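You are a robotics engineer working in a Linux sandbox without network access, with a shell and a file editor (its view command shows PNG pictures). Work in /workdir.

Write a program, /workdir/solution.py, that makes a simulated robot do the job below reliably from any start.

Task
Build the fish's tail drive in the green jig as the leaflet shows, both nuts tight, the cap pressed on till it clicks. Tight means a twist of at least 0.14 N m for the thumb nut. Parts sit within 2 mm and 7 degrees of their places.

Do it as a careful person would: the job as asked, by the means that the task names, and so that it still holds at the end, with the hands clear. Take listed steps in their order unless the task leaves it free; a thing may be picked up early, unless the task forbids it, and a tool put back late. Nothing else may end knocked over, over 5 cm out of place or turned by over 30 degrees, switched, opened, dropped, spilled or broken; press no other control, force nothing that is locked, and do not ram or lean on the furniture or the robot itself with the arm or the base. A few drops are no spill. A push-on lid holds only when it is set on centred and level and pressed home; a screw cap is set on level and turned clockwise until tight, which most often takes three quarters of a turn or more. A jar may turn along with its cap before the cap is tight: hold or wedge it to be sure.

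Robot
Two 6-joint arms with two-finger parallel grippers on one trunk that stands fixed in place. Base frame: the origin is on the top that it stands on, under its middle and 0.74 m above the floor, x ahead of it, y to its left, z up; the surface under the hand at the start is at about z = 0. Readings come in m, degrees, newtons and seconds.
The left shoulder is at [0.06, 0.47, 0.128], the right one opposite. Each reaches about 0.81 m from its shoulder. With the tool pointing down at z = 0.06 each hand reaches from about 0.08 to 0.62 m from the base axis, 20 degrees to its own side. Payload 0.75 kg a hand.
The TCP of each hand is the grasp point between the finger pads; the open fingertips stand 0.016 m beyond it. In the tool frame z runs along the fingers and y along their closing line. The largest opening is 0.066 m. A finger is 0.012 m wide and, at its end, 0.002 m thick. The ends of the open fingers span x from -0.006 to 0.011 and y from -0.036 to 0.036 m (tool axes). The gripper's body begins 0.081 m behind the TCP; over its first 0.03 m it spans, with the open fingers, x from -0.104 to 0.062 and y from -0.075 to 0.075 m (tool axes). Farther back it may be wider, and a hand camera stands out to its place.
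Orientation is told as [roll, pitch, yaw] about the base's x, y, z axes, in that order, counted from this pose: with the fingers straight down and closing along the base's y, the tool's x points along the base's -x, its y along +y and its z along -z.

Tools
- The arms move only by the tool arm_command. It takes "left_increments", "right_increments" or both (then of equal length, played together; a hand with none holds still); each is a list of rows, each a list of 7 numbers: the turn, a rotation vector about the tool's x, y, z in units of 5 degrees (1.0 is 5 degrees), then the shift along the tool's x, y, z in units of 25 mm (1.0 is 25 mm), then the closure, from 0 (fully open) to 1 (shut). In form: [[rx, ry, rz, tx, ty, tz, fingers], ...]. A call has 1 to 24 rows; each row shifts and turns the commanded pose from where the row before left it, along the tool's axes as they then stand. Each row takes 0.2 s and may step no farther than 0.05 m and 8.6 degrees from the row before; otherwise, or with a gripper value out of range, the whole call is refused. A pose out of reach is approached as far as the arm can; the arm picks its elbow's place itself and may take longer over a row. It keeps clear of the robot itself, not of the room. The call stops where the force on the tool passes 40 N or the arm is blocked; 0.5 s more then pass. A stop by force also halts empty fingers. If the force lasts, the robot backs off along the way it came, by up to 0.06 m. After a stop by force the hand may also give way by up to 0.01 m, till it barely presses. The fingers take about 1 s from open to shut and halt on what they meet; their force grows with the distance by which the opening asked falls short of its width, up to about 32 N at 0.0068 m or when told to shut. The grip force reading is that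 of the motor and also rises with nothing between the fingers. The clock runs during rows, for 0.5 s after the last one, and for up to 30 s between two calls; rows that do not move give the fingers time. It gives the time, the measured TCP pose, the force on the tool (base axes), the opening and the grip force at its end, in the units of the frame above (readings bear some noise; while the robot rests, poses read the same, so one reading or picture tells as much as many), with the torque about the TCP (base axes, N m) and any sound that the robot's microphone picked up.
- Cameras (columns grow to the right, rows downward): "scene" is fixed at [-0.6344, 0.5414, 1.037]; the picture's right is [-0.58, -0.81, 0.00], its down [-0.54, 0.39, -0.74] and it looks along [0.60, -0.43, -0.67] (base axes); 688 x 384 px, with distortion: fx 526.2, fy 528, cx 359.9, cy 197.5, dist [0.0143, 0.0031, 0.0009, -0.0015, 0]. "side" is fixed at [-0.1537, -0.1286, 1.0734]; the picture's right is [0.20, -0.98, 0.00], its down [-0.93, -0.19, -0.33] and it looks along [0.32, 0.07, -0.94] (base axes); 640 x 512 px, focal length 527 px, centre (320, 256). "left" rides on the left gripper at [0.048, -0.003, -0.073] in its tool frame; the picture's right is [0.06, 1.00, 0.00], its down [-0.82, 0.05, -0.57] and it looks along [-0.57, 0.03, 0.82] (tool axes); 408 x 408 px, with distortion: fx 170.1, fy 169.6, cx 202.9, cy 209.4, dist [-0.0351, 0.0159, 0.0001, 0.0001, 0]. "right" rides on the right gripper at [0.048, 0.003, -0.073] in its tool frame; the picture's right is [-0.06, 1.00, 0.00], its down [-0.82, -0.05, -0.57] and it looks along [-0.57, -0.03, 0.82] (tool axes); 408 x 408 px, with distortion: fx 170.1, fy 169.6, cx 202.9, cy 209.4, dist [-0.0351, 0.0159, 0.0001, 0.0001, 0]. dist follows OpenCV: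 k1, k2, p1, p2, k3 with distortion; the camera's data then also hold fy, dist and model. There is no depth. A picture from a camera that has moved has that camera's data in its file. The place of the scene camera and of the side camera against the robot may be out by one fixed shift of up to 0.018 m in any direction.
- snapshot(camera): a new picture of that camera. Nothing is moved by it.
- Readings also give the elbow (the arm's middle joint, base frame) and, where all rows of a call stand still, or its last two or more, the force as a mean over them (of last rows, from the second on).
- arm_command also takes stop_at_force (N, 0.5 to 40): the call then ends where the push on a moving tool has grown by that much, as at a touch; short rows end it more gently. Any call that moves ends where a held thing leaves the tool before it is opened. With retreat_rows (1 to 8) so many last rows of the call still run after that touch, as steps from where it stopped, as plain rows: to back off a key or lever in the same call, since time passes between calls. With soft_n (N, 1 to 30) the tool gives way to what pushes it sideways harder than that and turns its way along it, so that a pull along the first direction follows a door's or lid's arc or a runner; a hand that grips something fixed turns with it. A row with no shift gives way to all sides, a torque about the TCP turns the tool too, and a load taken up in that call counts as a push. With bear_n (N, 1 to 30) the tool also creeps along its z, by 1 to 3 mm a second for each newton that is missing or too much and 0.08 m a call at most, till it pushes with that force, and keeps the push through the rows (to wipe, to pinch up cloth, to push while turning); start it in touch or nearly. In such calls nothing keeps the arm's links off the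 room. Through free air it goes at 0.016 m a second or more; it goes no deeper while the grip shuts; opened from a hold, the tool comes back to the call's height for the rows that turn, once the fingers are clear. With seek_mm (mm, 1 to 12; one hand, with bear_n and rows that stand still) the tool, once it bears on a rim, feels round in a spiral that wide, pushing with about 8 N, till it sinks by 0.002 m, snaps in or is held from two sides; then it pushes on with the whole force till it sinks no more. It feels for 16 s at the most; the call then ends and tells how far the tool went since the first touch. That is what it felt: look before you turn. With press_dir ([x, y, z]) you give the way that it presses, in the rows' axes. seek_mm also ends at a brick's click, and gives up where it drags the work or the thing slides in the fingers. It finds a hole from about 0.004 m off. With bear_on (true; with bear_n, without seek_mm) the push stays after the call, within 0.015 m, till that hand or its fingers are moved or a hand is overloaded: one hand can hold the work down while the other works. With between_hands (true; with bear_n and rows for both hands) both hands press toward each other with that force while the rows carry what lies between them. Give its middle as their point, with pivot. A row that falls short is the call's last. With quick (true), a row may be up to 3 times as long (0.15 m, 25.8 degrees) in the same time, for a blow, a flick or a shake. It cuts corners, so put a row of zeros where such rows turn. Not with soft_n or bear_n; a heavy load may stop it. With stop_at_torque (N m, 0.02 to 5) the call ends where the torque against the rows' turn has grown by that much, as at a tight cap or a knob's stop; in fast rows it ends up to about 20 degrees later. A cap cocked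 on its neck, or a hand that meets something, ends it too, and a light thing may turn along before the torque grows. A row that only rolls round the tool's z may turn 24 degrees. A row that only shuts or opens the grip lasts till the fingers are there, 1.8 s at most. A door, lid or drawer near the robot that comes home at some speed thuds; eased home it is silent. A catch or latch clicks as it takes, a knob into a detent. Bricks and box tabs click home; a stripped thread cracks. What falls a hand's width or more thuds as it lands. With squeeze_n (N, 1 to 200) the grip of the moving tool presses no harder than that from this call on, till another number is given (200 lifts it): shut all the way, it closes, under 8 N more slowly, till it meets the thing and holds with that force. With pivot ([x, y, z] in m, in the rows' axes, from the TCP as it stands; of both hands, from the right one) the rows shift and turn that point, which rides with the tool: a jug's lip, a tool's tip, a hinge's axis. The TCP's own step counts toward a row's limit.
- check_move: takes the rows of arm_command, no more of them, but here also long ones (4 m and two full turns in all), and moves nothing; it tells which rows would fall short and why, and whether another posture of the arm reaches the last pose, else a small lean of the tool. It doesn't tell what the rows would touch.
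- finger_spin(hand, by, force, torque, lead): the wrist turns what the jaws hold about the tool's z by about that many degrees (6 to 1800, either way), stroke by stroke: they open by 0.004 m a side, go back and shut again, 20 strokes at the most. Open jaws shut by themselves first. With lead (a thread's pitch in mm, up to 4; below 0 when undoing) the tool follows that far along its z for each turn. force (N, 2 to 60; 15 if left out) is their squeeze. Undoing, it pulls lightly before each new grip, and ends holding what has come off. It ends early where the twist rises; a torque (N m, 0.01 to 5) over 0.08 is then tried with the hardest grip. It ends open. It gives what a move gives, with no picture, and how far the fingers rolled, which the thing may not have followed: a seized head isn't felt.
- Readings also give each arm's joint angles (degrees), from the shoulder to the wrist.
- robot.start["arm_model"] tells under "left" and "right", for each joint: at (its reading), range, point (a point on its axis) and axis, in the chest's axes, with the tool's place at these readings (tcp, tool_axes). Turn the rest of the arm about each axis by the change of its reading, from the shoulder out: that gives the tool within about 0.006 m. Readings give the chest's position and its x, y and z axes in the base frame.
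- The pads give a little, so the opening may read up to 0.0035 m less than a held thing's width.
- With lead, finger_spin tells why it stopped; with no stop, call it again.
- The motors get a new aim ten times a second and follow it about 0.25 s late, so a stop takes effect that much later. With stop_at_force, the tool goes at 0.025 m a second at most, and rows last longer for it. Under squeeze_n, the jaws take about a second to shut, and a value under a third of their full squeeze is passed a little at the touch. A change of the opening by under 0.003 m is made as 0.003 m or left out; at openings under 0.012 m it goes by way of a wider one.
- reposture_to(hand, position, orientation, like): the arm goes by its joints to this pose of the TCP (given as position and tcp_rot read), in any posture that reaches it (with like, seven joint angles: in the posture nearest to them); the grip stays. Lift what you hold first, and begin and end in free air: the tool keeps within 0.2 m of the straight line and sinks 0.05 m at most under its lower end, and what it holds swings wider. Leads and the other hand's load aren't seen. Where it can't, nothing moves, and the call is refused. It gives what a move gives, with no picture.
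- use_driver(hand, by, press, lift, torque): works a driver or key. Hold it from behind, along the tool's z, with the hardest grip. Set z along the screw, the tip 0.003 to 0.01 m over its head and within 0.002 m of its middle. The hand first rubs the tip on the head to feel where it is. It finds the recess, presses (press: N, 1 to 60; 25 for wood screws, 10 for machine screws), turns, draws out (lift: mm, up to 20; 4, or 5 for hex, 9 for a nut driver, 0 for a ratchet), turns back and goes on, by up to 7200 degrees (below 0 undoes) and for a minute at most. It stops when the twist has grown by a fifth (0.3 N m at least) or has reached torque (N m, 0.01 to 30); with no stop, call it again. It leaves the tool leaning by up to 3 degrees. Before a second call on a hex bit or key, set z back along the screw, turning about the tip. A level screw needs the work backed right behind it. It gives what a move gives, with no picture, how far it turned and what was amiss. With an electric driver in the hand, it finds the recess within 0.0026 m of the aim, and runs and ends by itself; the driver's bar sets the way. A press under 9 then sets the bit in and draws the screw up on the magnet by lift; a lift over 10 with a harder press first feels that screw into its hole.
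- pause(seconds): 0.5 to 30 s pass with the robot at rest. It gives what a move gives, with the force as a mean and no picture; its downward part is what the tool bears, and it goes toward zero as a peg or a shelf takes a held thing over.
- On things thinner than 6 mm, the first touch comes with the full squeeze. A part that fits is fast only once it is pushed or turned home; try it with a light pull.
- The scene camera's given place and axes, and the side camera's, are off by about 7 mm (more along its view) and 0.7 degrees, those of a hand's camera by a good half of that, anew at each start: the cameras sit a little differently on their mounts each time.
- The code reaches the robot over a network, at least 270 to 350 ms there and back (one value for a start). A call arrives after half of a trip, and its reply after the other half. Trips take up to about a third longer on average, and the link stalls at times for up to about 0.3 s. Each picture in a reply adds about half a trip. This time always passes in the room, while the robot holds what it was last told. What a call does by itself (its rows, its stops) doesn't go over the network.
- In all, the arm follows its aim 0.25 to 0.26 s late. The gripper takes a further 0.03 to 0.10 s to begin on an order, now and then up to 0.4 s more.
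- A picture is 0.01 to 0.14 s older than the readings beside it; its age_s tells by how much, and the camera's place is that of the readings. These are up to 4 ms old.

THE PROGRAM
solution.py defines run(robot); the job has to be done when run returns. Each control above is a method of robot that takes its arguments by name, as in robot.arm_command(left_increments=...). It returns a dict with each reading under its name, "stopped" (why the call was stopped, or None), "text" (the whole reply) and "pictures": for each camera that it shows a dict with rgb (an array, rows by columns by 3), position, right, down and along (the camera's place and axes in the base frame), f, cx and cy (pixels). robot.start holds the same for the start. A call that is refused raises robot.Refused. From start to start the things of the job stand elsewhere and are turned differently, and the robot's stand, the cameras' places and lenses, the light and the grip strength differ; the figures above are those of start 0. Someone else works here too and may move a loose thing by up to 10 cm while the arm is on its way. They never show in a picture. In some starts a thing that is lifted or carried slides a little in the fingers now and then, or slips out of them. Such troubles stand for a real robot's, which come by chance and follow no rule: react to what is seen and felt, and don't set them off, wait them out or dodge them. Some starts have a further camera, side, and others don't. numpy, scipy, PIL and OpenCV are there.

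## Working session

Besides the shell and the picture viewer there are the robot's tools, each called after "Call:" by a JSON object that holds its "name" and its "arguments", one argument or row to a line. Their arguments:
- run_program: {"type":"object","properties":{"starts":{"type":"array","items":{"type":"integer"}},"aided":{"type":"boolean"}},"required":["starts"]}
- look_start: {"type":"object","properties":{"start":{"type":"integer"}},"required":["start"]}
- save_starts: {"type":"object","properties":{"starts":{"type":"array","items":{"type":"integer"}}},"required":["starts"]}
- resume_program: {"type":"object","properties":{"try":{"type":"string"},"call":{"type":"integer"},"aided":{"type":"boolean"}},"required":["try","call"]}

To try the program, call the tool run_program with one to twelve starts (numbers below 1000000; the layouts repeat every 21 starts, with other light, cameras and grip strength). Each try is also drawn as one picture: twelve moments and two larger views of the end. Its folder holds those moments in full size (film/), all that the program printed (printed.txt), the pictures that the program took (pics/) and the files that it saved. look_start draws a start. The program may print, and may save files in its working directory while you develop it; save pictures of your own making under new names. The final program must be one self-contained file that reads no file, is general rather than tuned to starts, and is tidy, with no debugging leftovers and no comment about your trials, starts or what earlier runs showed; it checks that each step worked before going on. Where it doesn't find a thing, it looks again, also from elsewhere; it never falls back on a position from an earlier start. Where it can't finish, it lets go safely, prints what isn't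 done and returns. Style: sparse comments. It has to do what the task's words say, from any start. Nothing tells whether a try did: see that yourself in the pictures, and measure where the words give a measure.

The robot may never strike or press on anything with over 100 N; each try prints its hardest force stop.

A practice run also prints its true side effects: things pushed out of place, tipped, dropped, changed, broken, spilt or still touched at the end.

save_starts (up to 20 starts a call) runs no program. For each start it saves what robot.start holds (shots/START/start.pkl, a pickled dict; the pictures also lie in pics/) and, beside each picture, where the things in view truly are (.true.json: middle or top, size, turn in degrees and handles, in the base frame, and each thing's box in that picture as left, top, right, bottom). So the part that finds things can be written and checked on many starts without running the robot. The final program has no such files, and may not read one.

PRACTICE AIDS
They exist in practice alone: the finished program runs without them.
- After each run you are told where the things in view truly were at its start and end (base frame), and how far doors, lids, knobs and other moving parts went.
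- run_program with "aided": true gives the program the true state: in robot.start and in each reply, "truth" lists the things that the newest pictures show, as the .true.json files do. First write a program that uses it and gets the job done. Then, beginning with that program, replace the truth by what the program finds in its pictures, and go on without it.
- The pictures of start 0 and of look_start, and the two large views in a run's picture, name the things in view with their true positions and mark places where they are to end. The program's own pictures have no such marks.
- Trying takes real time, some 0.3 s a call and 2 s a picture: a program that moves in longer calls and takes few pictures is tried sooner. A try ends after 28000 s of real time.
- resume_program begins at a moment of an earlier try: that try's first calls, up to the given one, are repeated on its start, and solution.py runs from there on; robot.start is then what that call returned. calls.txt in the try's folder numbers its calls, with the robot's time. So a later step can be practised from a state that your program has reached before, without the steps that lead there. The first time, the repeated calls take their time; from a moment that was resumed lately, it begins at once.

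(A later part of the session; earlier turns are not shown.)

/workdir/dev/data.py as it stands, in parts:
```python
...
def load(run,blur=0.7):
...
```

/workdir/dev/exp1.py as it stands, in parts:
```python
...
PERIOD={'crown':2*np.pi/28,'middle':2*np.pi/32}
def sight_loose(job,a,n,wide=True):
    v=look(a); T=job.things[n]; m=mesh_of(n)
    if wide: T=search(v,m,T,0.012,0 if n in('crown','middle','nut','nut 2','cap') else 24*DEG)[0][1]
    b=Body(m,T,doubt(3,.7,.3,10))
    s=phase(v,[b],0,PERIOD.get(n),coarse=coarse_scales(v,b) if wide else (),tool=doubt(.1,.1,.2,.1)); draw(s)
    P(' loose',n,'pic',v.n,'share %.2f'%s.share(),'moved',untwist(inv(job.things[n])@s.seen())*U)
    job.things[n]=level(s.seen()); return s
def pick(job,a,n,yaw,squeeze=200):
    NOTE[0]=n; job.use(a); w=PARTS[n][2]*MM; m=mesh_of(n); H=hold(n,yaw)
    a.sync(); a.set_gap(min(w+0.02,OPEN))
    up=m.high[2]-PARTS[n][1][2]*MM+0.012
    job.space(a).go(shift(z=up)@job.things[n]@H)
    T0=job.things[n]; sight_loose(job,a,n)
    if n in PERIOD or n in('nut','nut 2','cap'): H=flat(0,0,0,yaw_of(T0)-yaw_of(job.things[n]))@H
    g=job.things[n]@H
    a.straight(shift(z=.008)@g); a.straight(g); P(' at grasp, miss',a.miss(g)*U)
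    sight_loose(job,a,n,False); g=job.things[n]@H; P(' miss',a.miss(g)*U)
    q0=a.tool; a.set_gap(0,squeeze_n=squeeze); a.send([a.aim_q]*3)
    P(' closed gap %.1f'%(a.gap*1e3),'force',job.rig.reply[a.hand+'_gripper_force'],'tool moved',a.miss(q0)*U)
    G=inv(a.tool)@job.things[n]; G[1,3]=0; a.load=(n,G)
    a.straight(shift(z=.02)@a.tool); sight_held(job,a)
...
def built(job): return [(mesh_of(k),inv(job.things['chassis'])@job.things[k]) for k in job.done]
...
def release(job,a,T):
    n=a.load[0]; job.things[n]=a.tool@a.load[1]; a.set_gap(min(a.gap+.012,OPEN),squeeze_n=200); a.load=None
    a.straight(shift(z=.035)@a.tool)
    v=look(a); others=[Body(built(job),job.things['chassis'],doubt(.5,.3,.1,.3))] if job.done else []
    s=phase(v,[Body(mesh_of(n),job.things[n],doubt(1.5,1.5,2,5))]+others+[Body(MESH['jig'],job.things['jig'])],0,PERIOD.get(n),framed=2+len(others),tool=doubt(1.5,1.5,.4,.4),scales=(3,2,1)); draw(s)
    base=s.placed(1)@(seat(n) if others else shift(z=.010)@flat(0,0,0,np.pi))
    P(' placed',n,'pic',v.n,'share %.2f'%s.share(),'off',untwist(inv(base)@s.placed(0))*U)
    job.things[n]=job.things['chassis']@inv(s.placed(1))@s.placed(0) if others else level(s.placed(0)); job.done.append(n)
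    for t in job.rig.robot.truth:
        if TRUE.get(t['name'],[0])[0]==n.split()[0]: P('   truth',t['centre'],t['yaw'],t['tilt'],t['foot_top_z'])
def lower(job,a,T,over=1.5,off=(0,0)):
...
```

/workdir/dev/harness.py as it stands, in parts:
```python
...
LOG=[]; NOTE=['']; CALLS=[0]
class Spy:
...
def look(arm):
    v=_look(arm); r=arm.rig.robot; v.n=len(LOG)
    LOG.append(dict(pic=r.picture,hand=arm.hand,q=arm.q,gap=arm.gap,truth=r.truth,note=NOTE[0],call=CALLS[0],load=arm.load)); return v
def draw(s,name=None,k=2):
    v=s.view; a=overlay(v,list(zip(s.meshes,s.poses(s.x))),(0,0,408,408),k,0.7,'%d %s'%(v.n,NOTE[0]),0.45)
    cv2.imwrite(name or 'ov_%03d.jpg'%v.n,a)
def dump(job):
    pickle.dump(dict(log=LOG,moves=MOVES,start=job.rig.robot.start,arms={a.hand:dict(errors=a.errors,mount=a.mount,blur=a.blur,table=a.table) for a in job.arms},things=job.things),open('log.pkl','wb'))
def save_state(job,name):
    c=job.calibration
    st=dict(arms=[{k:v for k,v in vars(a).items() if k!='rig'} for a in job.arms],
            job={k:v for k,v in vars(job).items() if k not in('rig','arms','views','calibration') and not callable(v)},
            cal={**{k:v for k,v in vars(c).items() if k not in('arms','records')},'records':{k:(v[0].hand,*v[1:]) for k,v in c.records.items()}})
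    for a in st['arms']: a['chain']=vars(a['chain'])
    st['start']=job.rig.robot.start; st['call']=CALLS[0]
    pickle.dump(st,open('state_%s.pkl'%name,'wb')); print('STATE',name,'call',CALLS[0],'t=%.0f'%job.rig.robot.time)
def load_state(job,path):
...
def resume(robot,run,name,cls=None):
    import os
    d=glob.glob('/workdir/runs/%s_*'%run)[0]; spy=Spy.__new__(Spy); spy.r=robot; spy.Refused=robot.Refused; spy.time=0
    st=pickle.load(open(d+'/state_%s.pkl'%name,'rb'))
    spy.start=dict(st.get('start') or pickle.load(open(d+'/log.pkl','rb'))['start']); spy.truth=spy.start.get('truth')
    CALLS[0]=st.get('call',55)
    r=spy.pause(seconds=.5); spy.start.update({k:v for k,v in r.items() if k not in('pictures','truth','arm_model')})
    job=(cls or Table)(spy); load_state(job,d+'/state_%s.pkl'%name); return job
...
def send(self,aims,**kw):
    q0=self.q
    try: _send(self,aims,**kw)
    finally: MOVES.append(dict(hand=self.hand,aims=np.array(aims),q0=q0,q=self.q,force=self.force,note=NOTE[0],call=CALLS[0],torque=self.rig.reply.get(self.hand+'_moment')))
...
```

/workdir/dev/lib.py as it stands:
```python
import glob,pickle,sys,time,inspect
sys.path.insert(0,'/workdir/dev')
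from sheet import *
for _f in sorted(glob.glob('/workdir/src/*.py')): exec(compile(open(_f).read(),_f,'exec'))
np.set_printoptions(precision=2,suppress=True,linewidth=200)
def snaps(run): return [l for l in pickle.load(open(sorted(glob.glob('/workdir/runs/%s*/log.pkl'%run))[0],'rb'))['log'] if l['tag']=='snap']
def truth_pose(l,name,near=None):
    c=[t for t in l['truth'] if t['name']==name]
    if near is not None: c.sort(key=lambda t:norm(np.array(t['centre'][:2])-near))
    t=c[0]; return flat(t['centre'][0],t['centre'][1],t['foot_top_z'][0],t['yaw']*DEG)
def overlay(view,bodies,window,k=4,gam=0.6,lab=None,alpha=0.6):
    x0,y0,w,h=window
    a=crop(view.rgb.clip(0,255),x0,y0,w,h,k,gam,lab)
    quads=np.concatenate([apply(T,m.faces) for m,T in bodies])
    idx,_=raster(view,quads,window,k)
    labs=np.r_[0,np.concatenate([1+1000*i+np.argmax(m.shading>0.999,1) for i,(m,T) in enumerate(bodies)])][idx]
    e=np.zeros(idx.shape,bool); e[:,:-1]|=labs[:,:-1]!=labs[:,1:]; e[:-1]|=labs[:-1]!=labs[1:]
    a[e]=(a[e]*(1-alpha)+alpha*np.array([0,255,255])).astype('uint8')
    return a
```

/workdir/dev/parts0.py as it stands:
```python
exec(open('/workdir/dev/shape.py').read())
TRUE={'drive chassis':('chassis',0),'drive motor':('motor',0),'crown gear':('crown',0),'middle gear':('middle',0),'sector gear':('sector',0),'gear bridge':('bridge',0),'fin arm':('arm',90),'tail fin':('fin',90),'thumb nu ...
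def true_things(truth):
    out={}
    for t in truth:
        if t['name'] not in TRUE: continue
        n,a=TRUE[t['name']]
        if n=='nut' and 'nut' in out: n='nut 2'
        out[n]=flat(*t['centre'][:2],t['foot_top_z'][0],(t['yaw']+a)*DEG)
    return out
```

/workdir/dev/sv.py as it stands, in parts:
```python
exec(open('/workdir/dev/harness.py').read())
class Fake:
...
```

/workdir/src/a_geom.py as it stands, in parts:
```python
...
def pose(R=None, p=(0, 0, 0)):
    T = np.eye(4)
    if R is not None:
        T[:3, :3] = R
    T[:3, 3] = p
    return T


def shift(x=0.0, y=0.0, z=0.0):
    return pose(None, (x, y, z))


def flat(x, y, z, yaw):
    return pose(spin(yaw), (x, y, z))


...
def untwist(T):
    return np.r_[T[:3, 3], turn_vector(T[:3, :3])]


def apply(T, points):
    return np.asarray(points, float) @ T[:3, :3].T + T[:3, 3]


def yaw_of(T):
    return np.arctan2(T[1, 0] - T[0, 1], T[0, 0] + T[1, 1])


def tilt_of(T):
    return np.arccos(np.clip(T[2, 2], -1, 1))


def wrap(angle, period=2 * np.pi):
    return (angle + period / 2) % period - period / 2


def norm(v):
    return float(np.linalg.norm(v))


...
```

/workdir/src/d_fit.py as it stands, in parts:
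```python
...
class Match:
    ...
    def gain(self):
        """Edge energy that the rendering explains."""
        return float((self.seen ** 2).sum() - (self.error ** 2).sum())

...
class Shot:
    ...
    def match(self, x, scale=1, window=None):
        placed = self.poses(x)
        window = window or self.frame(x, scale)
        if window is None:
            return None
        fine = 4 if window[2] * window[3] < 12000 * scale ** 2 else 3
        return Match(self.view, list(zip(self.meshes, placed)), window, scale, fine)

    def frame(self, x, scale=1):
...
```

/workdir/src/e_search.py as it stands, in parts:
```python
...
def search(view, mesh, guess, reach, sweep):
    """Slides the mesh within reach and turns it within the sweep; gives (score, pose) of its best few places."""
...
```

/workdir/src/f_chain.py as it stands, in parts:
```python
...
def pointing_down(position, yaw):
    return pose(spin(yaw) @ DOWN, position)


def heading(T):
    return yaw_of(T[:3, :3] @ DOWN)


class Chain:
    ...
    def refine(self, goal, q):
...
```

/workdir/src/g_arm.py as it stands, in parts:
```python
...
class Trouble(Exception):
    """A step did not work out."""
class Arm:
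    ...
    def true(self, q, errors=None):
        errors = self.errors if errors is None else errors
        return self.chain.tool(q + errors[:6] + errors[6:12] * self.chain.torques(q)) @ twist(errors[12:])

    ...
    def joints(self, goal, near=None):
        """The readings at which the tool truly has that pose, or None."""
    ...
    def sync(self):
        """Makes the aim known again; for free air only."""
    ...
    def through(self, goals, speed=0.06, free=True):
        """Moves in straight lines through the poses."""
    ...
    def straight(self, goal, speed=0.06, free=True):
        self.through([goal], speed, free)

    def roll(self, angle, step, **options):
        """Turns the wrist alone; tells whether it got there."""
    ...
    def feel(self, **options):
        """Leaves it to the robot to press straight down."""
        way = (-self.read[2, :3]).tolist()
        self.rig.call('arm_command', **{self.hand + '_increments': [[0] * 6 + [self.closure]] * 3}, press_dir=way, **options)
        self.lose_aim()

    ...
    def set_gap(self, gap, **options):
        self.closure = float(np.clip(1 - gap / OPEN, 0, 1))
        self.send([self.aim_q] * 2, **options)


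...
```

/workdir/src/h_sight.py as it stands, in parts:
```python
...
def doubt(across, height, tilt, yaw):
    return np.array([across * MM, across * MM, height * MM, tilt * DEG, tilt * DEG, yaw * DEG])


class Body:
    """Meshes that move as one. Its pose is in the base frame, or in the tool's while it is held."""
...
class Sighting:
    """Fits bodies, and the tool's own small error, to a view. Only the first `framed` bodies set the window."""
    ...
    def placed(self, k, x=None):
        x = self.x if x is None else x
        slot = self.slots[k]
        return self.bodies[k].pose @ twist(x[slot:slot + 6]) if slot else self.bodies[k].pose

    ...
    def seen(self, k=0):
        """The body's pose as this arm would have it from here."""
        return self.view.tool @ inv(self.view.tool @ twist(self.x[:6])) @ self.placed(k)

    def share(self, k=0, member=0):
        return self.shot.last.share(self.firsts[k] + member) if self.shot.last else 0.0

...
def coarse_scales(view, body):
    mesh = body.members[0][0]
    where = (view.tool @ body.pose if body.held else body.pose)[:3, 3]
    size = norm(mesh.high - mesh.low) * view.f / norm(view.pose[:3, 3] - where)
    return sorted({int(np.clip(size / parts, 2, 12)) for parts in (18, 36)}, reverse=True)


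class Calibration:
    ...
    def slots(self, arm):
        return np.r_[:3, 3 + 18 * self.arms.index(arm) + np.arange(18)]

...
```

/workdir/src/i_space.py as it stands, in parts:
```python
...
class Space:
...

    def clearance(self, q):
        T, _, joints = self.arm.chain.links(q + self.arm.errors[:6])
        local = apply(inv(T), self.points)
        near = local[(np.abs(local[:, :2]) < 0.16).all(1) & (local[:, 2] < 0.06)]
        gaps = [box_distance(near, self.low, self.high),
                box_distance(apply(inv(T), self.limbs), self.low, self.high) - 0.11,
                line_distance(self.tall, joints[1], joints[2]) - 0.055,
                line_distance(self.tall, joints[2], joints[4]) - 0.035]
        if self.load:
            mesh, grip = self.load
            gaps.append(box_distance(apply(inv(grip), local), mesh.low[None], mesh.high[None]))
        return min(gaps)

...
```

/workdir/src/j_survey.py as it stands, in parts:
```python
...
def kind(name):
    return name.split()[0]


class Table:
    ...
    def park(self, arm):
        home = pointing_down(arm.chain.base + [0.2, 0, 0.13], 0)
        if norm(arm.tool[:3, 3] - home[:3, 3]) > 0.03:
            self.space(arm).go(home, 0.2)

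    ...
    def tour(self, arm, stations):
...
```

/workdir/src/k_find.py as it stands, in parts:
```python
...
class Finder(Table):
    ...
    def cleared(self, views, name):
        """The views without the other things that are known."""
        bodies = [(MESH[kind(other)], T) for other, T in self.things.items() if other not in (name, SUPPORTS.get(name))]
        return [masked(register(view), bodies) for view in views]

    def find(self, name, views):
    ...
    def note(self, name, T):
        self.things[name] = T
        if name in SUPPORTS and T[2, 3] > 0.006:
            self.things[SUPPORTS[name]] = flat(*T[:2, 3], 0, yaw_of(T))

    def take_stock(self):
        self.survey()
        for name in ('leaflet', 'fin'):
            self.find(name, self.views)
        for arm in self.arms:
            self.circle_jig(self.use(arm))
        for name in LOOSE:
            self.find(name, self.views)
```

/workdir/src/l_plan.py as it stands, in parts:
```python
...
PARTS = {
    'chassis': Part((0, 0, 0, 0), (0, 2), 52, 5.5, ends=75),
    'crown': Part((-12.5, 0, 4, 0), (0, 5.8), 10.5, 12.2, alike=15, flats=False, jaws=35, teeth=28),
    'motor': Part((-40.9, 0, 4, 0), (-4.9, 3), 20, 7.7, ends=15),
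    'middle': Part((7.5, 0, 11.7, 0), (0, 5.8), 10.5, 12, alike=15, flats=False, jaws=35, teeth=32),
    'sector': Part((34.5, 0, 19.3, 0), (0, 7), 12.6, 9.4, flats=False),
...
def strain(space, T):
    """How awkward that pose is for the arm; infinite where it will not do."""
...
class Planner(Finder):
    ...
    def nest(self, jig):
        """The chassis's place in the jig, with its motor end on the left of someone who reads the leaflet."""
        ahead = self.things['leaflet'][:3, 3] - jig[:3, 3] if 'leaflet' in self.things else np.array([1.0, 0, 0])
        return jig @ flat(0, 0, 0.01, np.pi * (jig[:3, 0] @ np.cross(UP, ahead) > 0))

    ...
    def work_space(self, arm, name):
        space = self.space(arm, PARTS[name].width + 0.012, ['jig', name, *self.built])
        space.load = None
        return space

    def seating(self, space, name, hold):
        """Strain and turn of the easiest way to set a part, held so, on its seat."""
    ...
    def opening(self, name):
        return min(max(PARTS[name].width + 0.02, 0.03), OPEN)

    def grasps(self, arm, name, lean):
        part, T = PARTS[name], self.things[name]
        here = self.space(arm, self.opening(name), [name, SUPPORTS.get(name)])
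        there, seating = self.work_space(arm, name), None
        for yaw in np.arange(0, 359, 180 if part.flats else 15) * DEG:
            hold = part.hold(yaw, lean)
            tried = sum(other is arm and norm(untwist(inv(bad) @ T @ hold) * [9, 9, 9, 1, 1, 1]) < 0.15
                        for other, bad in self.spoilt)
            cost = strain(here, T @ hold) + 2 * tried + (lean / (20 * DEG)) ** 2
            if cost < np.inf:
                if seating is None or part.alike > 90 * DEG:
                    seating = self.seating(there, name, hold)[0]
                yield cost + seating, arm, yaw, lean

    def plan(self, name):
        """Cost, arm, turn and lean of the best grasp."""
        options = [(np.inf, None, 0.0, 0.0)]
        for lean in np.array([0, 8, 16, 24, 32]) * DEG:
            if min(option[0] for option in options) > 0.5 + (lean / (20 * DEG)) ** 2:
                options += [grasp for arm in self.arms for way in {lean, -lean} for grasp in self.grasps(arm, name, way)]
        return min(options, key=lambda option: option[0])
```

```bash
cd /workdir; export OMP_NUM_THREADS=1 OPENBLAS_NUM_THREADS=1
cat > src/m_build.py <<'E'


# ---------------------------------------------------------------- picking and placing

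SWINGING = ('sector', 'arm', 'cap', 'fin')


def level(T):
    return flat(*T[:3, 3], yaw_of(T))


def carried(frame, sigma):
    """Covariance, in a body's frame, of twists that have this spread in another frame."""
    R, p = frame[:3, :3], frame[:3, 3]
    M = np.block([[R, np.cross(p, R.T).T], [np.zeros((3, 3)), R]])
    return M @ np.diag(np.square(sigma)) @ M.T


def phased(sighting, name):
    """Tries the first body with its teeth turned by parts of their pitch."""
    if PARTS[name].teeth:
        step = np.eye(len(sighting.x))[sighting.slots[0] + 5] * 2 * np.pi / PARTS[name].teeth / 5
        window = sighting.shot.frame(sighting.x)
        if window:
            sighting.x = max((sighting.x + k * step for k in range(-2, 3)),
                             key=lambda x: sighting.shot.match(x, 1, window).gain())
            sighting.refine((1,))
    return sighting


class Picker(Planner):
    """Picks parts up."""

    def sight_loose(self, arm, name, reach):
        """Looks at a part that lies near its noted place, and notes it anew."""
        view, mesh, T = look(arm), MESH[kind(name)], self.things[name]
        guesses = [T]
        if reach:
            sweep = 36 * DEG * (PARTS[name].alike > 90 * DEG)
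            score, T = search(self.cleared([view], name)[0], mesh, T, reach, sweep)[0]
            if name == 'fin':
                T = self.things[name]
            elif score < 0.8 * SIGNS[kind(name)][4]:
                return None
            guesses = [T, T @ flat(0, 0, 0, np.pi)] if name in ('chassis', 'bridge') else [T]
        sightings = []
        for T in guesses:
            bodies = [Body(mesh, T, doubt(8 if name == 'fin' else 3, 0.7, 0.3, 8))]
            if name in SUPPORTS and T[2, 3] > 0.006:
                bodies.append(Body(MESH[SUPPORTS[name]], flat(*T[:2, 3], 0, yaw_of(T)), doubt(6, 0.7, 0.3, 6)))
            sightings.append(phased(Sighting(view, bodies, len(bodies), doubt(0.1, 0.1, 0.2, 0.1),
                                             coarse_scales(view, bodies[0]) if reach else ()), name))
        window = sightings[0].shot.frame(sightings[0].x)
        if window is None:
            return None
        best = max(sightings, key=lambda sighting: sighting.shot.match(sighting.x, 1, window).gain())
        if best.share() < 0.2:
            return None
        self.note(name, level(best.seen()))
        return best

    def hunt(self, arm, name):
        """Looks for a part from above its last place, then all over the table."""
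        last = self.things.pop(name, None)
        if last is not None:
            views = []
            for yaw in (0, 120, -120):
                goal = self.lookout(arm, last[:2, 3], yaw * DEG)
                if goal is not None:
                    self.space(self.use(arm)).go(goal)
                    views.append(look(arm))
                if len(views) > 1 and self.find(name, views):
                    return
        views = [view for arm in self.arms for view in self.tour(self.use(arm), STATIONS)]
        if not self.find(name, views):
            raise Trouble(f'the {name} is nowhere to be seen')

    def lookout(self, arm, spot, angle):
        """A clear pose from which the hand looks down on a spot, turned by about that angle from facing outward."""
        out, space = spot - arm.chain.base[:2], self.space(arm)
        for z in (0.17, 0.21, HIGH):
            for back in (0, 0.04, 0.08):
                place = arm.chain.base[:2] + out * np.clip(norm(out) - back, 0.2, 0.47) / norm(out)
                goal = pointing_down((*place, z), np.arctan2(out[1], out[0]) + angle)
                q = arm.joints(goal)
                if q is not None and space.clearance(q) > 0.025:
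                    return goal
        return None

    def approach(self, name):
        """Brings a hand over the part; gives the arm and its pose for the grasp."""
        part, arm = PARTS[name], self.arms[0]
        over = shift(z=max(MESH[kind(name)].high[2] * (name != 'fin'), 0.136 * (name == 'fin')) - part.tips[2] + 0.012)
        for _ in range(5):
            if name not in self.things:
                self.hunt(arm, name)
            before = self.things[name]
            cost, arm, yaw, lean = self.plan(name)
            if arm is None:
                raise Trouble(f'no hand can take the {name} where it lies')
            goal = self.grasp = before @ part.hold(yaw, lean)
            self.use(arm).sync()
            arm.set_gap(self.opening(name))
            self.space(arm).go(over @ goal)
            if not self.sight_loose(arm, name, 0.014):
                self.hunt(arm, name)
                continue
            T = self.things[name]
            turned = wrap(yaw_of(T) - yaw_of(before))
            if not part.flats and (part.alike < 90 * DEG or abs(turned) < 20 * DEG):
                return arm, T @ part.hold(yaw - turned, lean)
            if abs(turned) < 20 * DEG:
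                return arm, T @ part.hold(yaw, lean)
        raise Trouble(f'the {name} does not show clearly')

    def pick(self, name):
        part = PARTS[name]
        arm, goal = self.approach(name)
        hold = inv(self.things[name]) @ goal
        arm.straight(shift(z=arm.tool[2, 3] - goal[2, 3]) @ goal)
        for _ in range(3):
            arm.through([shift(z=0.008) @ goal, goal])
            before = self.things[name]
            if not self.sight_loose(arm, name, 0):
                raise Trouble(f'the {name} is not between the fingers')
            if not part.flats:
                hold = flat(0, 0, 0, yaw_of(before) - yaw_of(self.things[name])) @ hold
            goal = self.things[name] @ hold
            miss = arm.miss(goal)
            if norm(miss[:3]) < 1.6 * MM and abs(miss[5]) < 2 * DEG:
                break
        grip = inv(arm.tool) @ self.things[name]
        grip = pose(inv(hold)[:3, :3], grip[:3, 3])
        grip[1, 3] -= apply(grip, part.tips)[1]
        arm.set_gap(0)
        arm.send([arm.aim_q] * 3)
        arm.load = name, grip
        if not self.holds(arm):
            arm.load = None
            arm.set_gap(self.opening(name))
            raise Trouble(f'the fingers did not close on the {name}')
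        arm.straight(shift(z=0.025) @ arm.tool, 0.04)
        view = look(arm)
        sighting = phased(Sighting(view, [self.in_hand(arm, 1.0)], scales=(3, 2, 1)), name)
        arm.load = name, sighting.placed(0)
        return arm

    def holds(self, arm):
        return bool(arm.load) and max(PARTS[arm.load[0]].width - 4.5 * MM, 1.2 * MM) < arm.gap < PARTS[arm.load[0]].width + 1.5 * MM

    def in_hand(self, arm, slide):
        """The held part, free to slide along the pads by about so many mm and to swing between them."""
        name, grip = arm.load
        part = PARTS[name]
        swing = 0.5 if name == 'fin' else 2.0
        sigma = np.r_[np.array([slide, 0.2, 0.7 * slide]) * MM, np.array([0.4, swing * slide, 0.4]) * DEG]
        spread = carried(inv(grip) @ shift(part.pad, 0, TIP - 0.004), sigma)
        spread[5, 5] += (0 if part.flats else 3 * DEG) ** 2
        return Body(MESH[kind(name)], grip, spread, True)


class Builder(Picker):
    """Sets parts in their places."""

    def works(self):
        """What is built so far: the chassis with its fixed parts, those that swing, and the jig."""
        bodies = [Body(MESH['jig'], self.things['jig'])]
        chassis = self.things['chassis']
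        fixed = [(MESH[kind(name)], T) for name, T in self.built.items() if name not in SWINGING]
        if fixed:
            bodies.insert(0, Body(fixed, chassis, doubt(0.5, 0.3, 0.15, 0.3)))
        if 'sector' in self.built:
            shaft = self.built['sector']
            swinging = [(MESH[name], inv(shaft) @ T) for name, T in self.built.items() if name in SWINGING]
            bodies.insert(1, Body(swinging, chassis @ shaft, doubt(0.6, 0.4, 0.4, 2.5)))
        return bodies

    def sight_works(self, arm, first, name):
        """Fits the first body and the works; gives the sighting and the seat of that part as the arm has it now."""
        bodies = [first] + self.works()
        sighting = Sighting(look(arm), bodies, len(bodies), doubt(1.5, 1.5, 0.4, 0.4), scales=(3, 2, 1))
        if not self.built:
            return sighting, self.nest(sighting.seen(1))
        swing = 0.0
        if 'sector' in self.built and name in SWINGING:
            swing = wrap(yaw_of(sighting.seen(2)) - yaw_of(sighting.seen(1)))
        return sighting, sighting.seen(1) @ PARTS[name].seat @ flat(0, 0, 0, swing)

    def aim(self, arm, yaw, slide=0.7):
        """Looks at the held part and the works; gives the pose that the part has to reach."""
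        name = arm.load[0]
        sighting, seat = self.sight_works(arm, self.in_hand(arm, slide), name)
        arm.load = name, sighting.placed(0)
        return seat @ flat(0, 0, 0, yaw)

    def offset(self, arm, seat):
        """How far the held part is beside its seat, and over it, at the worse end."""
        name, grip = arm.load
        ends = np.array([[1, 0, 0], [-1, 0, 0]]) * PARTS[name].ends
        off = apply(arm.tool @ grip, ends) - apply(seat, ends)
        return np.linalg.norm(off[:, :2], axis=1).max(), off[:, 2].max()

    def wiggle(self, arm, seat, depth):
        """Turns the held part to and fro while it is let down by that depth."""
        name, grip = arm.load
        angle = min(1.3 * MM / max(PARTS[name].ends, MM), 3.5 * DEG)
        here = arm.tool @ grip
        there = shift(z=self.offset(arm, seat)[1] - depth) @ seat
        there[:2, 3] = here[:2, 3]
        arm.through([there @ flat(0, 0, 0, k * angle) @ inv(grip) for k in (1, -1, 1, -1, 0)], 0.02, False)

    def offer(self, arm, yaw):
        """Lets the part down into the mouth of its seat; gives the seat if it has entered."""
        part = PARTS[arm.load[0]]
        seat = self.aim(arm, yaw)
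        goal = seat @ inv(arm.load[1])
        for _ in range(3):
            arm.straight(shift(z=part.entry + 2.5 * MM) @ goal, 0.03)
            if self.offset(arm, seat)[0] < 0.7 * MM:
                break
            arm.straight(shift(z=part.entry + 7 * MM) @ goal)
        arm.straight(shift(z=part.entry - 3.5 * MM) @ goal, 0.02, False)
        for remedy in ('wiggle', 'seek', None):
            if part.ends > 0.03:
                seat = self.aim(arm, yaw)
            if self.offset(arm, seat)[1] < part.entry - 1.8 * MM:
                return seat
            if remedy == 'wiggle' and part.flats:
                self.wiggle(arm, seat, 4 * MM)
            elif remedy == 'seek' and part.ends < 0.03:
                arm.feel(bear_n=3, seek_mm=3)
            elif remedy == 'seek':
                break
        return None

    def insert(self, arm):
        name, grip = arm.load
        part = PARTS[name]
        cost, yaw = self.seating(self.work_space(arm, name), name, inv(grip))
        if cost == np.inf:
            raise Trouble(f'the {name} cannot be brought to its seat as it is held')
        over = shift(z=part.entry + part.over + 6 * MM)
        self.space(arm).go(over @ self.seat(name) @ flat(0, 0, 0, yaw) @ inv(grip))
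        for _ in range(6):
            seat = self.offer(arm, yaw)
            if seat is not None:
                goal = shift(z=-1.5 * MM) @ seat @ inv(arm.load[1])
                goal[:2, 3] += (arm.tool @ arm.load[1])[:2, 3] - seat[:2, 3]
                arm.straight(goal, 0.03, False)
                for _ in range(3):
                    seat = self.aim(arm, yaw)
                    if self.offset(arm, seat)[1] < 1.5 * MM:
                        return
                    self.wiggle(arm, seat, self.offset(arm, seat)[1] + 3 * MM)
                if not part.flats:
                    return
            self.back_off(arm, over @ self.seat(name))
        raise Trouble(f'the {name} does not go into its seat')

    def back_off(self, arm, over):
        arm.straight(shift(z=max(over[2, 3] - (arm.tool @ arm.load[1])[2, 3], 4 * MM)) @ arm.tool, 0.03, False)
        arm.sync()

    def release(self, arm):
        name, grip = arm.load
        self.things[name] = arm.tool @ grip
        arm.load = None
        arm.set_gap(min(max(arm.gap + 0.012, 0.026 * (name == 'fin')), OPEN))
        arm.straight(shift(z=0.035) @ arm.tool, 0.05, False)
        arm.sync()

    def check(self, arm, name, rise=0.0):
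        """Looks whether a part that has been let go sits in its seat, and if so notes it as built."""
        part = PARTS[name]
        self.built.pop(name, None)
        expected = shift(z=rise) @ self.seat(name)
        yaw = wrap(yaw_of(self.things[name]) - yaw_of(expected))
        first = Body(MESH[kind(name)], expected @ flat(0, 0, 0, yaw), doubt(0.7, 2, 2, 4))
        sighting, seat = self.sight_works(arm, first, name)
        phased(sighting, name)
        off = inv(shift(z=rise) @ seat) @ sighting.seen(0)
        if sighting.share() < 0.15 or norm(off[:3, 3]) > 2 * MM or tilt_of(off) > 4 * DEG:
            return False
        if name == 'chassis':
            self.things[name] = self.nest(self.things['jig']) @ flat(*off[:2, 3], 0, yaw_of(off))
            self.built[name] = np.eye(4)
        else:
            yaw = yaw_of(sighting.seen(0)) - yaw_of(sighting.seen(1)) - yaw_of(part.seat)
            self.built[name] = shift(z=rise) @ part.seat @ flat(0, 0, 0, yaw * (name not in ('motor', 'bridge')))
            self.things[name] = self.things['chassis'] @ self.built[name]
        return True

    def install(self, name):
        for _ in range(4):
            arm = next((arm for arm in self.arms if arm.load), None)
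            try:
                arm = arm or self.pick(name)
                self.insert(arm)
                self.release(arm)
                if self.check(arm, name):
                    return
                raise SystemExit(f'{name} is not seated')
            except Trouble as trouble:
                print(f'{name}: {trouble}')
                for arm in self.arms:
                    if arm.load and not self.holds(arm):
                        raise SystemExit(f'{name} lost')
        raise Trouble(f'the {name} could not be put in')
E
cat > src/n_fasten.py <<'E'


# ---------------------------------------------------------------- fastening

THREAD = 6 * MM
CLICK = 1.5 * MM


class Fitter(Builder):
    """Does the whole job."""

    def wrist_pose(self, arm, place, angle):
        """The upright pose at a place with the last joint at that angle, or None."""
        out = place - arm.chain.base
        q = arm.joints(pointing_down(place, np.arctan2(out[1], out[0])))
        return None if q is None else pointing_down(place, heading(arm.true(np.r_[q[:5], angle])))

    def wrist_range(self, arm, name):
        """The widest range of the last joint in which the hand turns freely on a nut."""
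        place = (self.seat(name) @ PARTS[name].hold(0, 0))[:3, 3]
        space, runs = self.work_space(arm, name), [[]]
        for angle in np.arange(-150, 151, 10) * DEG:
            T = self.wrist_pose(arm, place, angle)
            q = None if T is None else arm.joints(T)
            if q is not None and space.clearance(q) > 0.01:
                runs[-1].append(angle)
            else:
                runs.append([])
        run = max(runs, key=len) or [0.0]
        return run[0], run[-1]

    def tighten(self, name):
        def ease(arm):
            low, high = self.wrist_range(arm, name)
            return min(high - low, np.pi) - 5 * norm(self.seat(name)[:3, 3] - arm.chain.base)

        part, arm = PARTS[name], max(self.arms, key=ease)
        low, high = self.wrist_range(self.use(arm), name)
        if high - low < 70 * DEG:
            raise Trouble(f'no room to turn {name}')
        arm.sync()
        arm.set_gap(0.031)
        tool = part.hold(0, 0)[:3, 3]
        self.space(arm).go(self.wrist_pose(arm, self.seat(name)[:3, 3] + tool + 0.024 * UP, low))
        turned, drag = 0.0, []
        for stroke in range(24):
            sunk = min(turned / (2 * np.pi) * MM, THREAD)
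            if stroke == 0:
                T = self.built.pop(name)
                sighting, seat = self.sight_works(arm, Body(MESH['nut'], self.things[name], doubt(0.7, 2, 1, 1)), name)
                self.built[name] = T
            goal = self.wrist_pose(arm, seat[:3, 3] + tool - sunk * UP, low)
            for _ in range(3):
                arm.through([shift(z=0.004) @ goal, goal], 0.04)
                if norm(arm.miss(goal)[:2]) < 0.8 * MM:
                    break
            arm.set_gap(0)
            arm.send([arm.aim_q] * 2)
            if not part.width - 4.5 * MM < arm.gap < part.width + 1.5 * MM:
                raise Trouble(f'the fingers did not close on {name}')
            arm.send([arm.chain.refine(shift(z=-2 * MM) @ arm.aim, arm.aim_q)])
            start = arm.q[5]
            tight = self.stroke(arm, high, drag, turned + high - low < 4.6 * 2 * np.pi)
            turned += arm.q[5] - start
            arm.set_gap(0.031)
            if tight:
                arm.straight(shift(z=0.03) @ arm.tool, 0.05, False)
                arm.sync()
                if not self.check(arm, name, -THREAD):
                    raise Trouble(f'{name} is tight but not down')
                return
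            if not arm.synced:
                arm.sync()
            arm.roll(low - arm.aim_q[5], 23 * DEG)
        raise Trouble(f'{name} does not get tight')

    def stroke(self, arm, high, drag, brisk):
        """Turns a gripped nut clockwise; tells whether it has got tight."""
        if brisk and arm.roll(high - arm.aim_q[5], 20 * DEG, stop_at_torque=0.12):
            drag.append(abs(arm.twist))
            return False
        while arm.aim_q[5] < high + 12 * DEG:
            twist = abs(arm.twist) - np.median(drag or [0.05])
            if twist > 0.185:
                return True
            if twist < 0.05 and arm.aim_q[5] > high - 30 * DEG:
                break
            arm.roll((4 if twist > 0.05 else 12) * DEG, 12 * DEG)
        return False

    def press_cap(self):
        part = PARTS['cap']
        top = self.seat('cap')[:3, 3] + (MESH['cap'].high[2] + TIP) * UP
        options = []
        for arm in self.arms:
            space = self.work_space(arm, 'cap')
            for yaw in np.arange(0, 360, 30) * DEG:
                T = pointing_down(top, yaw) @ shift(-PAD)
                options.append((strain(space, T) + 4 * norm(top - arm.chain.base), arm, T))
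        _, arm, goal = min(options, key=lambda option: option[0])
        self.use(arm).sync()
        arm.set_gap(0.03)
        self.space(arm).go(shift(z=0.012) @ goal)
        T = self.built.pop('cap')
        seat = self.sight_works(arm, Body(MESH['cap'], self.things['cap'], doubt(0.7, 1, 1, 1)), 'cap')[1]
        self.built['cap'] = T
        goal = shift(*(seat[:3, 3] - self.seat('cap')[:3, 3])) @ goal
        arm.set_gap(0)
        arm.straight(shift(z=2 * MM) @ goal, 0.03)
        inward = arm.chain.base[:2] - top[:2]
        step = shift(*(1.75 * MM * inward / norm(inward)), -5 * MM)
        self.rig.heard, aims = '', [arm.aim_q]
        try:
            while 'snap' not in self.rig.heard and 'click' not in self.rig.heard and len(aims) < 14:
                aims.append(arm.chain.refine(step @ arm.aim, arm.aim_q))
                arm.send(aims[-1:])
            arm.send(aims[-2::-1])
        finally:
            arm.straight(shift(z=0.02) @ arm.tool, 0.05, False)
            arm.sync()
        arm.set_gap(0.03)
        if not self.rig.heard or not self.check(arm, 'cap', -CLICK):
            raise Trouble('the cap did not click')

    def sort_nuts(self):
        """Gives each stud the nut that is easier to bring."""
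        def swap():
            self.things['nut 1'], self.things['nut 2'] = self.things['nut 2'], self.things['nut 1']

        if 'nut 1' in self.things and 'nut 2' in self.things:
            costs = []
            for _ in range(2):
                costs.append(self.plan('nut 1')[0] + self.plan('nut 2')[0])
                swap()
            if costs[1] < costs[0]:
                swap()

    def build(self):
        self.take_stock()
        for name in ('chassis', 'crown', 'motor', 'middle', 'sector', 'bridge'):
            self.install(name)
        self.sort_nuts()
        for name in ('nut 1', 'nut 2'):
            self.install(name)
            self.tighten(name)
        self.install('arm')
        self.install('cap')
        self.press_cap()
        self.install('fin')
        for arm in self.arms:
            self.park(arm)
E
cat > dev/trace.py <<'E'
# tracing wrappers for the build layer
exec(open('/workdir/dev/harness.py').read())
import functools,traceback
TR=open('trace.txt','w')
def P(*a): print('[%d]'%CALLS[0],*a,file=TR,flush=True)
def truth_of(job,name,near):
    c=[t for t in (job.rig.robot.truth or []) if TRUE.get(t['name'],[0])[0]==kind(name)]
    if not c: return ''
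    t=min(c,key=lambda t:norm(np.array(t['centre'][:2])-near[:2,3]))
    return 'TRUTH %s yaw %.1f tilt %.1f z %s'%(np.array(t['centre'][:2])*1e3,t['yaw']+TRUE[t['name']][1],t['tilt'],np.array(t['foot_top_z'])*1e3)
def pz(T): return '%s yaw %.1f tilt %.1f'%(T[:3,3]*1e3,yaw_of(T)/DEG,tilt_of(T)/DEG)
def hook(cls,name,after=None,before=None):
    f=getattr(cls,name)
    def g(self,*a,**k):
        b=before(self,*a,**k) if before else None
        r=f(self,*a,**k)
        if after: after(self,r,b,*a,**k)
        return r
    setattr(cls,name,g)
_S=Sighting.__init__; SIGHTS=[]
def _init(self,*a,**k): _S(self,*a,**k); SIGHTS.append(self); del SIGHTS[:-4]
Sighting.__init__=_init
def _loose(job,s,b,arm,name,reach):
    if s: draw(s); P(' loose',name,'pic',s.view.n,'share %.2f'%s.share(),'moved',untwist(inv(b)@job.things[name])*U,pz(job.things[name]),truth_of(job,name,b))
    else: P(' loose',name,'NOT SEEN pic',len(LOG)-1,truth_of(job,name,b))
hook(Picker,'sight_loose',_loose,lambda job,arm,name,reach:job.things[name])
hook(Planner,'plan',lambda job,r,b,name:P('plan',name,'cost %.1f'%r[0],r[1] and r[1].hand,'yaw %.0f lean %.0f'%(r[2]/DEG,r[3]/DEG)))
def _pick(job,arm,b,name):
    s=SIGHTS[-1]; draw(s); P(' held',name,'pic',s.view.n,'share %.2f'%s.share(),'change',s.x[7:13]*U,'gap %.1f'%(arm.gap*1e3),truth_of(job,name,arm.tool))
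hook(Picker,'pick',_pick)
def _works(job,r,b,arm,first,name):
    s,seat=r; draw(s); P(' works',name,'pic',s.view.n,'shares',np.array([s.share(k) for k in range(len(s.bodies))]),'tool',s.x[:6]*U,'first',s.x[7:14]*np.r_[U,1e3],'off',untwist(inv(seat)@(arm.tool@s.placed(0) if first.held else s.seen(0)))*U)
hook(Builder,'sight_works',_works)
def _offset(job,r,b,arm,seat): P('   offset',np.array(r)*1e3,'xy',((arm.tool@arm.load[1])[:2,3]-seat[:2,3])*1e3,'F',arm.force)
hook(Builder,'offset',_offset)
hook(Builder,'wiggle',None,lambda job,*a:P('   WIGGLE'))
hook(Builder,'back_off',None,lambda job,*a:P('   BACK OFF'))
hook(Arm,'feel',lambda arm,r,b,**k:P('   SEEK',(arm.rig.reply['stopped'] or '')[:90]))
hook(Arm,'roll',lambda arm,r,b,angle,step,**k:P('   roll %.0f ->%.1f twist %.2f'%(angle/DEG,arm.q[5]/DEG,arm.twist),'' if r else arm.rig.reply['stopped'][:60]) if angle>13*DEG or abs(arm.twist)>.075 else None)
hook(Builder,'check',lambda job,r,b,arm,name,rise=0:P(' CHECK',name,r,truth_of(job,name,job.seat(name))))
hook(Picker,'hunt',lambda job,r,b,arm,name:P(' HUNT',name,pz(job.things[name]),truth_of(job,name,job.things[name])))
def _note(tag):
    def f(job,name=''): NOTE[0]=tag+' '+name; P('====',NOTE[0],'t=%.0f'%job.rig.robot.time,'cpu %.0f'%time.process_time())
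    return f
hook(Builder,'install',lambda job,r,b,name:save_state(job,name.replace(' ','')),_note('install'))
hook(Fitter,'tighten',lambda job,r,b,name:save_state(job,'tight'+name[-1]),_note('tighten'))
hook(Fitter,'press_cap',lambda job,r,b:save_state(job,'pressed'),_note('press'))
hook(Finder,'take_stock',lambda job,r,b:(save_state(job,'stock'),P('missing',[n for n in LOOSE if n not in job.things])))
_call=Rig.call
def call(self,control,**k):
    r=_call(self,control,**k)
    if r.get('heard') or r['stopped']: P('   !!',r.get('heard') or '',(r['stopped'] or '')[:160])
    return r
Rig.call=call
_print=print
def guarded(job,f):
    try: f()
    except BaseException as e:
        P('END',traceback.format_exc()); _print('FAILED at',NOTE[0],repr(e)[:200])
    else: P('END ok'); _print('finished')
    finally: dump(job)
E
python - <<'E'
s=open('/workdir/dev/harness.py').read()
s=s.replace("print('STATE',name,'call',CALLS[0],'t=%.0f'%job.rig.robot.time)","globals().get('P',print)('STATE',name,'call',CALLS[0],'t=%.0f'%job.rig.robot.time)")
s=s.replace("d=glob.glob('/workdir/runs/%s_*'%run)[0]","d=sorted(glob.glob('/workdir/runs/%s*'%run))[0]")
open('/workdir/dev/harness.py','w').write(s)
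E
cat > solution.py <<'E'
exec(open('/workdir/dev/trace.py').read())
def run(robot):
    job=Fitter(Spy(robot))
    guarded(job,job.build)
E
python -c "
import os; os.chdir('/tmp'); exec(open('/workdir/solution.py').read())"
```

```text
(no output)
```

Call:
{"name": "run_program", "arguments": {
  "starts": [126,129],
  "aided": true
}}

```text
start 126: the program ran to its end; ended at 145 s after 52 calls; force stops 0; side effects: none; picture: runs/049_start126/film.png
truly, at the start (base frame, m): drive chassis middle [0.263, 0.366, 0.024], turned 28.0 degrees; drive motor middle [0.198, 0.101, 0.008], turned 156.0 degrees; crown gear middle [0.142, 0.118, 0.008], turned 126.0 degrees; middle gear middle [0.042, 0.198, 0.008], turned -156.0 degrees; sector gear middle [0.249, 0.045, 0.017], turned 57.0 degrees; gear bridge middle [0.101, -0.248, 0.015], turned -75.0 degrees; fin arm middle [0.222, -0.462, 0.011], turned 128.0 degrees; tail fin middle [0.297, -0.343, 0.095], turned 1.0 degrees; thumb nut middle [0.2, -0.234, 0.008], turned 122.0 degrees; thumb nut middle [0.275, -0.065, 0.008], turned 89.0 degrees; shaft cap middle [0.207, -0.402, 0.007], turned -83.0 degrees; leaflet middle [0.459, -0.049, 0.133], turned -81.0 degrees; fin stand middle [0.297, -0.343, 0.012], turned -89.0 degrees; bridge rest middle [0.102, -0.251, 0.006], turned -75.0 degrees
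truly, at the end (base frame, m): drive chassis middle [0.263, 0.366, 0.024], turned 28.0 degrees; drive motor middle [0.198, 0.101, 0.008], turned 156.0 degrees; crown gear middle [0.142, 0.118, 0.008], turned 126.0 degrees; middle gear middle [0.042, 0.198, 0.008], turned -156.0 degrees; sector gear middle [0.249, 0.045, 0.017], turned 57.0 degrees; gear bridge middle [0.101, -0.248, 0.015], turned -75.0 degrees; fin arm middle [0.222, -0.462, 0.011], turned 128.0 degrees; tail fin middle [0.297, -0.343, 0.095], turned 1.0 degrees; thumb nut middle [0.2, -0.234, 0.008], turned 122.0 degrees; thumb nut middle [0.275, -0.065, 0.008], turned 89.0 degrees; shaft cap middle [0.207, -0.402, 0.007], turned -83.0 degrees; bridge rest middle [0.102, -0.251, 0.006], turned -75.0 degrees; leaflet middle [0.459, -0.049, 0.133], turned -81.0 degrees; fin stand middle [0.297, -0.343, 0.012], turned -89.0 degrees
chassis: no hand can take the chassis where it lies
chassis: no hand can take the chassis where it lies
chassis: no hand can take the chassis where it lies
chassis: no hand can take the chassis where it lies
FAILED at install chassis Trouble('the chassis could not be put in')

start 129: the program ran to its end; ended at 145 s after 52 calls; force stops 0; side effects: none; picture: runs/049_start129/film.png
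truly, at the start (base frame, m): drive chassis middle [0.202, 0.313, 0.024], turned -125.0 degrees; drive motor middle [0.071, 0.202, 0.008], turned -109.0 degrees; crown gear middle [0.012, 0.121, 0.008], turned 119.0 degrees; middle gear middle [0.238, 0.078, 0.008], turned 25.0 degrees; sector gear middle [0.069, 0.316, 0.017], turned -67.0 degrees; gear bridge middle [0.027, -0.177, 0.015], turned -96.0 degrees; fin arm middle [0.219, -0.195, 0.011], turned 88.0 degrees; tail fin middle [0.172, -0.326, 0.095], turned 30.0 degrees; thumb nut middle [0.266, -0.057, 0.008], turned -135.0 degrees; thumb nut middle [0.213, -0.132, 0.008], turned 48.0 degrees; shaft cap middle [0.071, 0.019, 0.007], turned -161.0 degrees; fin stand middle [0.172, -0.326, 0.012], turned -60.0 degrees; leaflet middle [0.504, 0.065, 0.133], turned -89.0 degrees
truly, at the end (base frame, m): drive chassis middle [0.202, 0.313, 0.024], turned -125.0 degrees; drive motor middle [0.071, 0.202, 0.008], turned -109.0 degrees; crown gear middle [0.012, 0.121, 0.008], turned 119.0 degrees; middle gear middle [0.238, 0.078, 0.008], turned 25.0 degrees; sector gear middle [0.069, 0.316, 0.017], turned -67.0 degrees; gear bridge middle [0.027, -0.177, 0.015], turned -96.0 degrees; fin arm middle [0.219, -0.195, 0.011], turned 88.0 degrees; tail fin middle [0.172, -0.326, 0.095], turned 30.0 degrees; thumb nut middle [0.266, -0.057, 0.008], turned -135.0 degrees; thumb nut middle [0.213, -0.132, 0.008], turned 48.0 degrees; shaft cap middle [0.071, 0.019, 0.007], turned -161.0 degrees; bridge rest middle [0.027, -0.179, 0.006], turned -96.0 degrees; fin stand middle [0.172, -0.326, 0.012], turned -60.0 degrees; leaflet middle [0.504, 0.065, 0.133], turned -89.0 degrees
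chassis: no hand can take the chassis where it lies
chassis: no hand can take the chassis where it lies
chassis: no hand can take the chassis where it lies
chassis: no hand can take the chassis where it lies
FAILED at install chassis Trouble('the chassis could not be put in')
```

```bash
cd /workdir; python - <<'E'
s=open('/workdir/src/i_space.py').read()
s=s.replace('''    def clearance(self, q):''','''    def alone(self):
        """The same with empty jaws, once the other arm is out of the way."""
        self.limbs, self.load = self.limbs[:1], None
        return self

    def clearance(self, q):''')
open('/workdir/src/i_space.py','w').write(s)
s=open('/workdir/src/l_plan.py').read()
s=s.replace('''        space = self.space(arm, PARTS[name].width + 0.012, ['jig', name, *self.built])
        space.load = None
        return space
''','''        return self.space(arm, PARTS[name].width + 0.012, ['jig', name, *self.built]).alone()
''')
s=s.replace("[name, SUPPORTS.get(name)])","[name, SUPPORTS.get(name)]).alone()")
open('/workdir/src/l_plan.py','w').write(s)
s=open('/workdir/src/m_build.py').read()
s=s.replace("out, space = spot - arm.chain.base[:2], self.space(arm)","out, space = spot - arm.chain.base[:2], self.space(arm).alone()")
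open('/workdir/src/m_build.py','w').write(s)
E
```

```text
(no output)
```

Call:
{"name": "run_program", "arguments": {
  "starts": [126,129],
  "aided": true
}}

```text
start 126: the program ran to its end; ended at 1242 s after 476 calls; force stops 0; side effects: td motor is still touched; picture: runs/050_start126/film.png
truly, at the start (base frame, m): drive chassis middle [0.263, 0.366, 0.024], turned 28.0 degrees; drive motor middle [0.198, 0.101, 0.008], turned 156.0 degrees; crown gear middle [0.142, 0.118, 0.008], turned 126.0 degrees; middle gear middle [0.042, 0.198, 0.008], turned -156.0 degrees; sector gear middle [0.249, 0.045, 0.017], turned 57.0 degrees; gear bridge middle [0.101, -0.248, 0.015], turned -75.0 degrees; fin arm middle [0.222, -0.462, 0.011], turned 128.0 degrees; tail fin middle [0.297, -0.343, 0.095], turned 1.0 degrees; thumb nut middle [0.2, -0.234, 0.008], turned 122.0 degrees; thumb nut middle [0.275, -0.065, 0.008], turned 89.0 degrees; shaft cap middle [0.207, -0.402, 0.007], turned -83.0 degrees; leaflet middle [0.459, -0.049, 0.133], turned -81.0 degrees; fin stand middle [0.297, -0.343, 0.012], turned -89.0 degrees; bridge rest middle [0.102, -0.251, 0.006], turned -75.0 degrees
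truly, at the end (base frame, m): drive chassis middle [0.166, -0.051, 0.034], turned -90.0 degrees; drive motor middle [0.167, -0.01, 0.036], turned -90.0 degrees; crown gear middle [0.166, -0.038, 0.022], turned 95.0 degrees; middle gear middle [0.042, 0.198, 0.008], turned -156.0 degrees; sector gear middle [0.249, 0.045, 0.017], turned 57.0 degrees; gear bridge middle [0.101, -0.248, 0.015], turned -75.0 degrees; fin arm middle [0.222, -0.462, 0.011], turned 128.0 degrees; tail fin middle [0.297, -0.343, 0.095], turned 1.0 degrees; thumb nut middle [0.2, -0.234, 0.008], turned 122.0 degrees; thumb nut middle [0.275, -0.065, 0.008], turned 89.0 degrees; shaft cap middle [0.207, -0.402, 0.007], turned -83.0 degrees; bridge rest middle [0.102, -0.251, 0.006], turned -75.0 degrees; fin stand middle [0.297, -0.343, 0.012], turned -89.0 degrees; leaflet middle [0.459, -0.049, 0.133], turned -81.0 degrees
motor: the motor does not go into its seat
motor: the motor does not go into its seat
motor: the motor does not go into its seat
motor: the motor does not go into its seat
FAILED at install motor Trouble('the motor could not be put in')

start 129: the program ran to its end; ended at 705 s after 285 calls; force stops 0; side effects: none; picture: runs/050_start129/film.png
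truly, at the start (base frame, m): drive chassis middle [0.202, 0.313, 0.024], turned -125.0 degrees; drive motor middle [0.071, 0.202, 0.008], turned -109.0 degrees; crown gear middle [0.012, 0.121, 0.008], turned 119.0 degrees; middle gear middle [0.238, 0.078, 0.008], turned 25.0 degrees; sector gear middle [0.069, 0.316, 0.017], turned -67.0 degrees; gear bridge middle [0.027, -0.177, 0.015], turned -96.0 degrees; fin arm middle [0.219, -0.195, 0.011], turned 88.0 degrees; tail fin middle [0.172, -0.326, 0.095], turned 30.0 degrees; thumb nut middle [0.266, -0.057, 0.008], turned -135.0 degrees; thumb nut middle [0.213, -0.132, 0.008], turned 48.0 degrees; shaft cap middle [0.071, 0.019, 0.007], turned -161.0 degrees; fin stand middle [0.172, -0.326, 0.012], turned -60.0 degrees; leaflet middle [0.504, 0.065, 0.133], turned -89.0 degrees
truly, at the end (base frame, m): drive chassis middle [0.165, 0.0, 0.034], turned -90.0 degrees; drive motor middle [0.165, 0.041, 0.022], turned -90.0 degrees; crown gear middle [0.165, 0.012, 0.022], turned 151.0 degrees; middle gear middle [0.165, -0.008, 0.03], turned -28.0 degrees; sector gear middle [0.165, -0.032, 0.046], turned -93.0 degrees; gear bridge middle [0.166, 0.001, 0.042], turned -90.0 degrees; fin arm middle [0.219, -0.195, 0.011], turned 88.0 degrees; tail fin middle [0.172, -0.326, 0.095], turned 30.0 degrees; thumb nut middle [0.166, 0.071, 0.059], turned -138.0 degrees; thumb nut middle [0.213, -0.132, 0.008], turned 48.0 degrees; shaft cap middle [0.071, 0.019, 0.007], turned -161.0 degrees; bridge rest middle [0.027, -0.179, 0.006], turned -96.0 degrees; fin stand middle [0.172, -0.326, 0.012], turned -60.0 degrees; leaflet middle [0.504, 0.065, 0.133], turned -89.0 degrees
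FAILED at tighten nut 1 Trouble("out of the left arm's reach")
```

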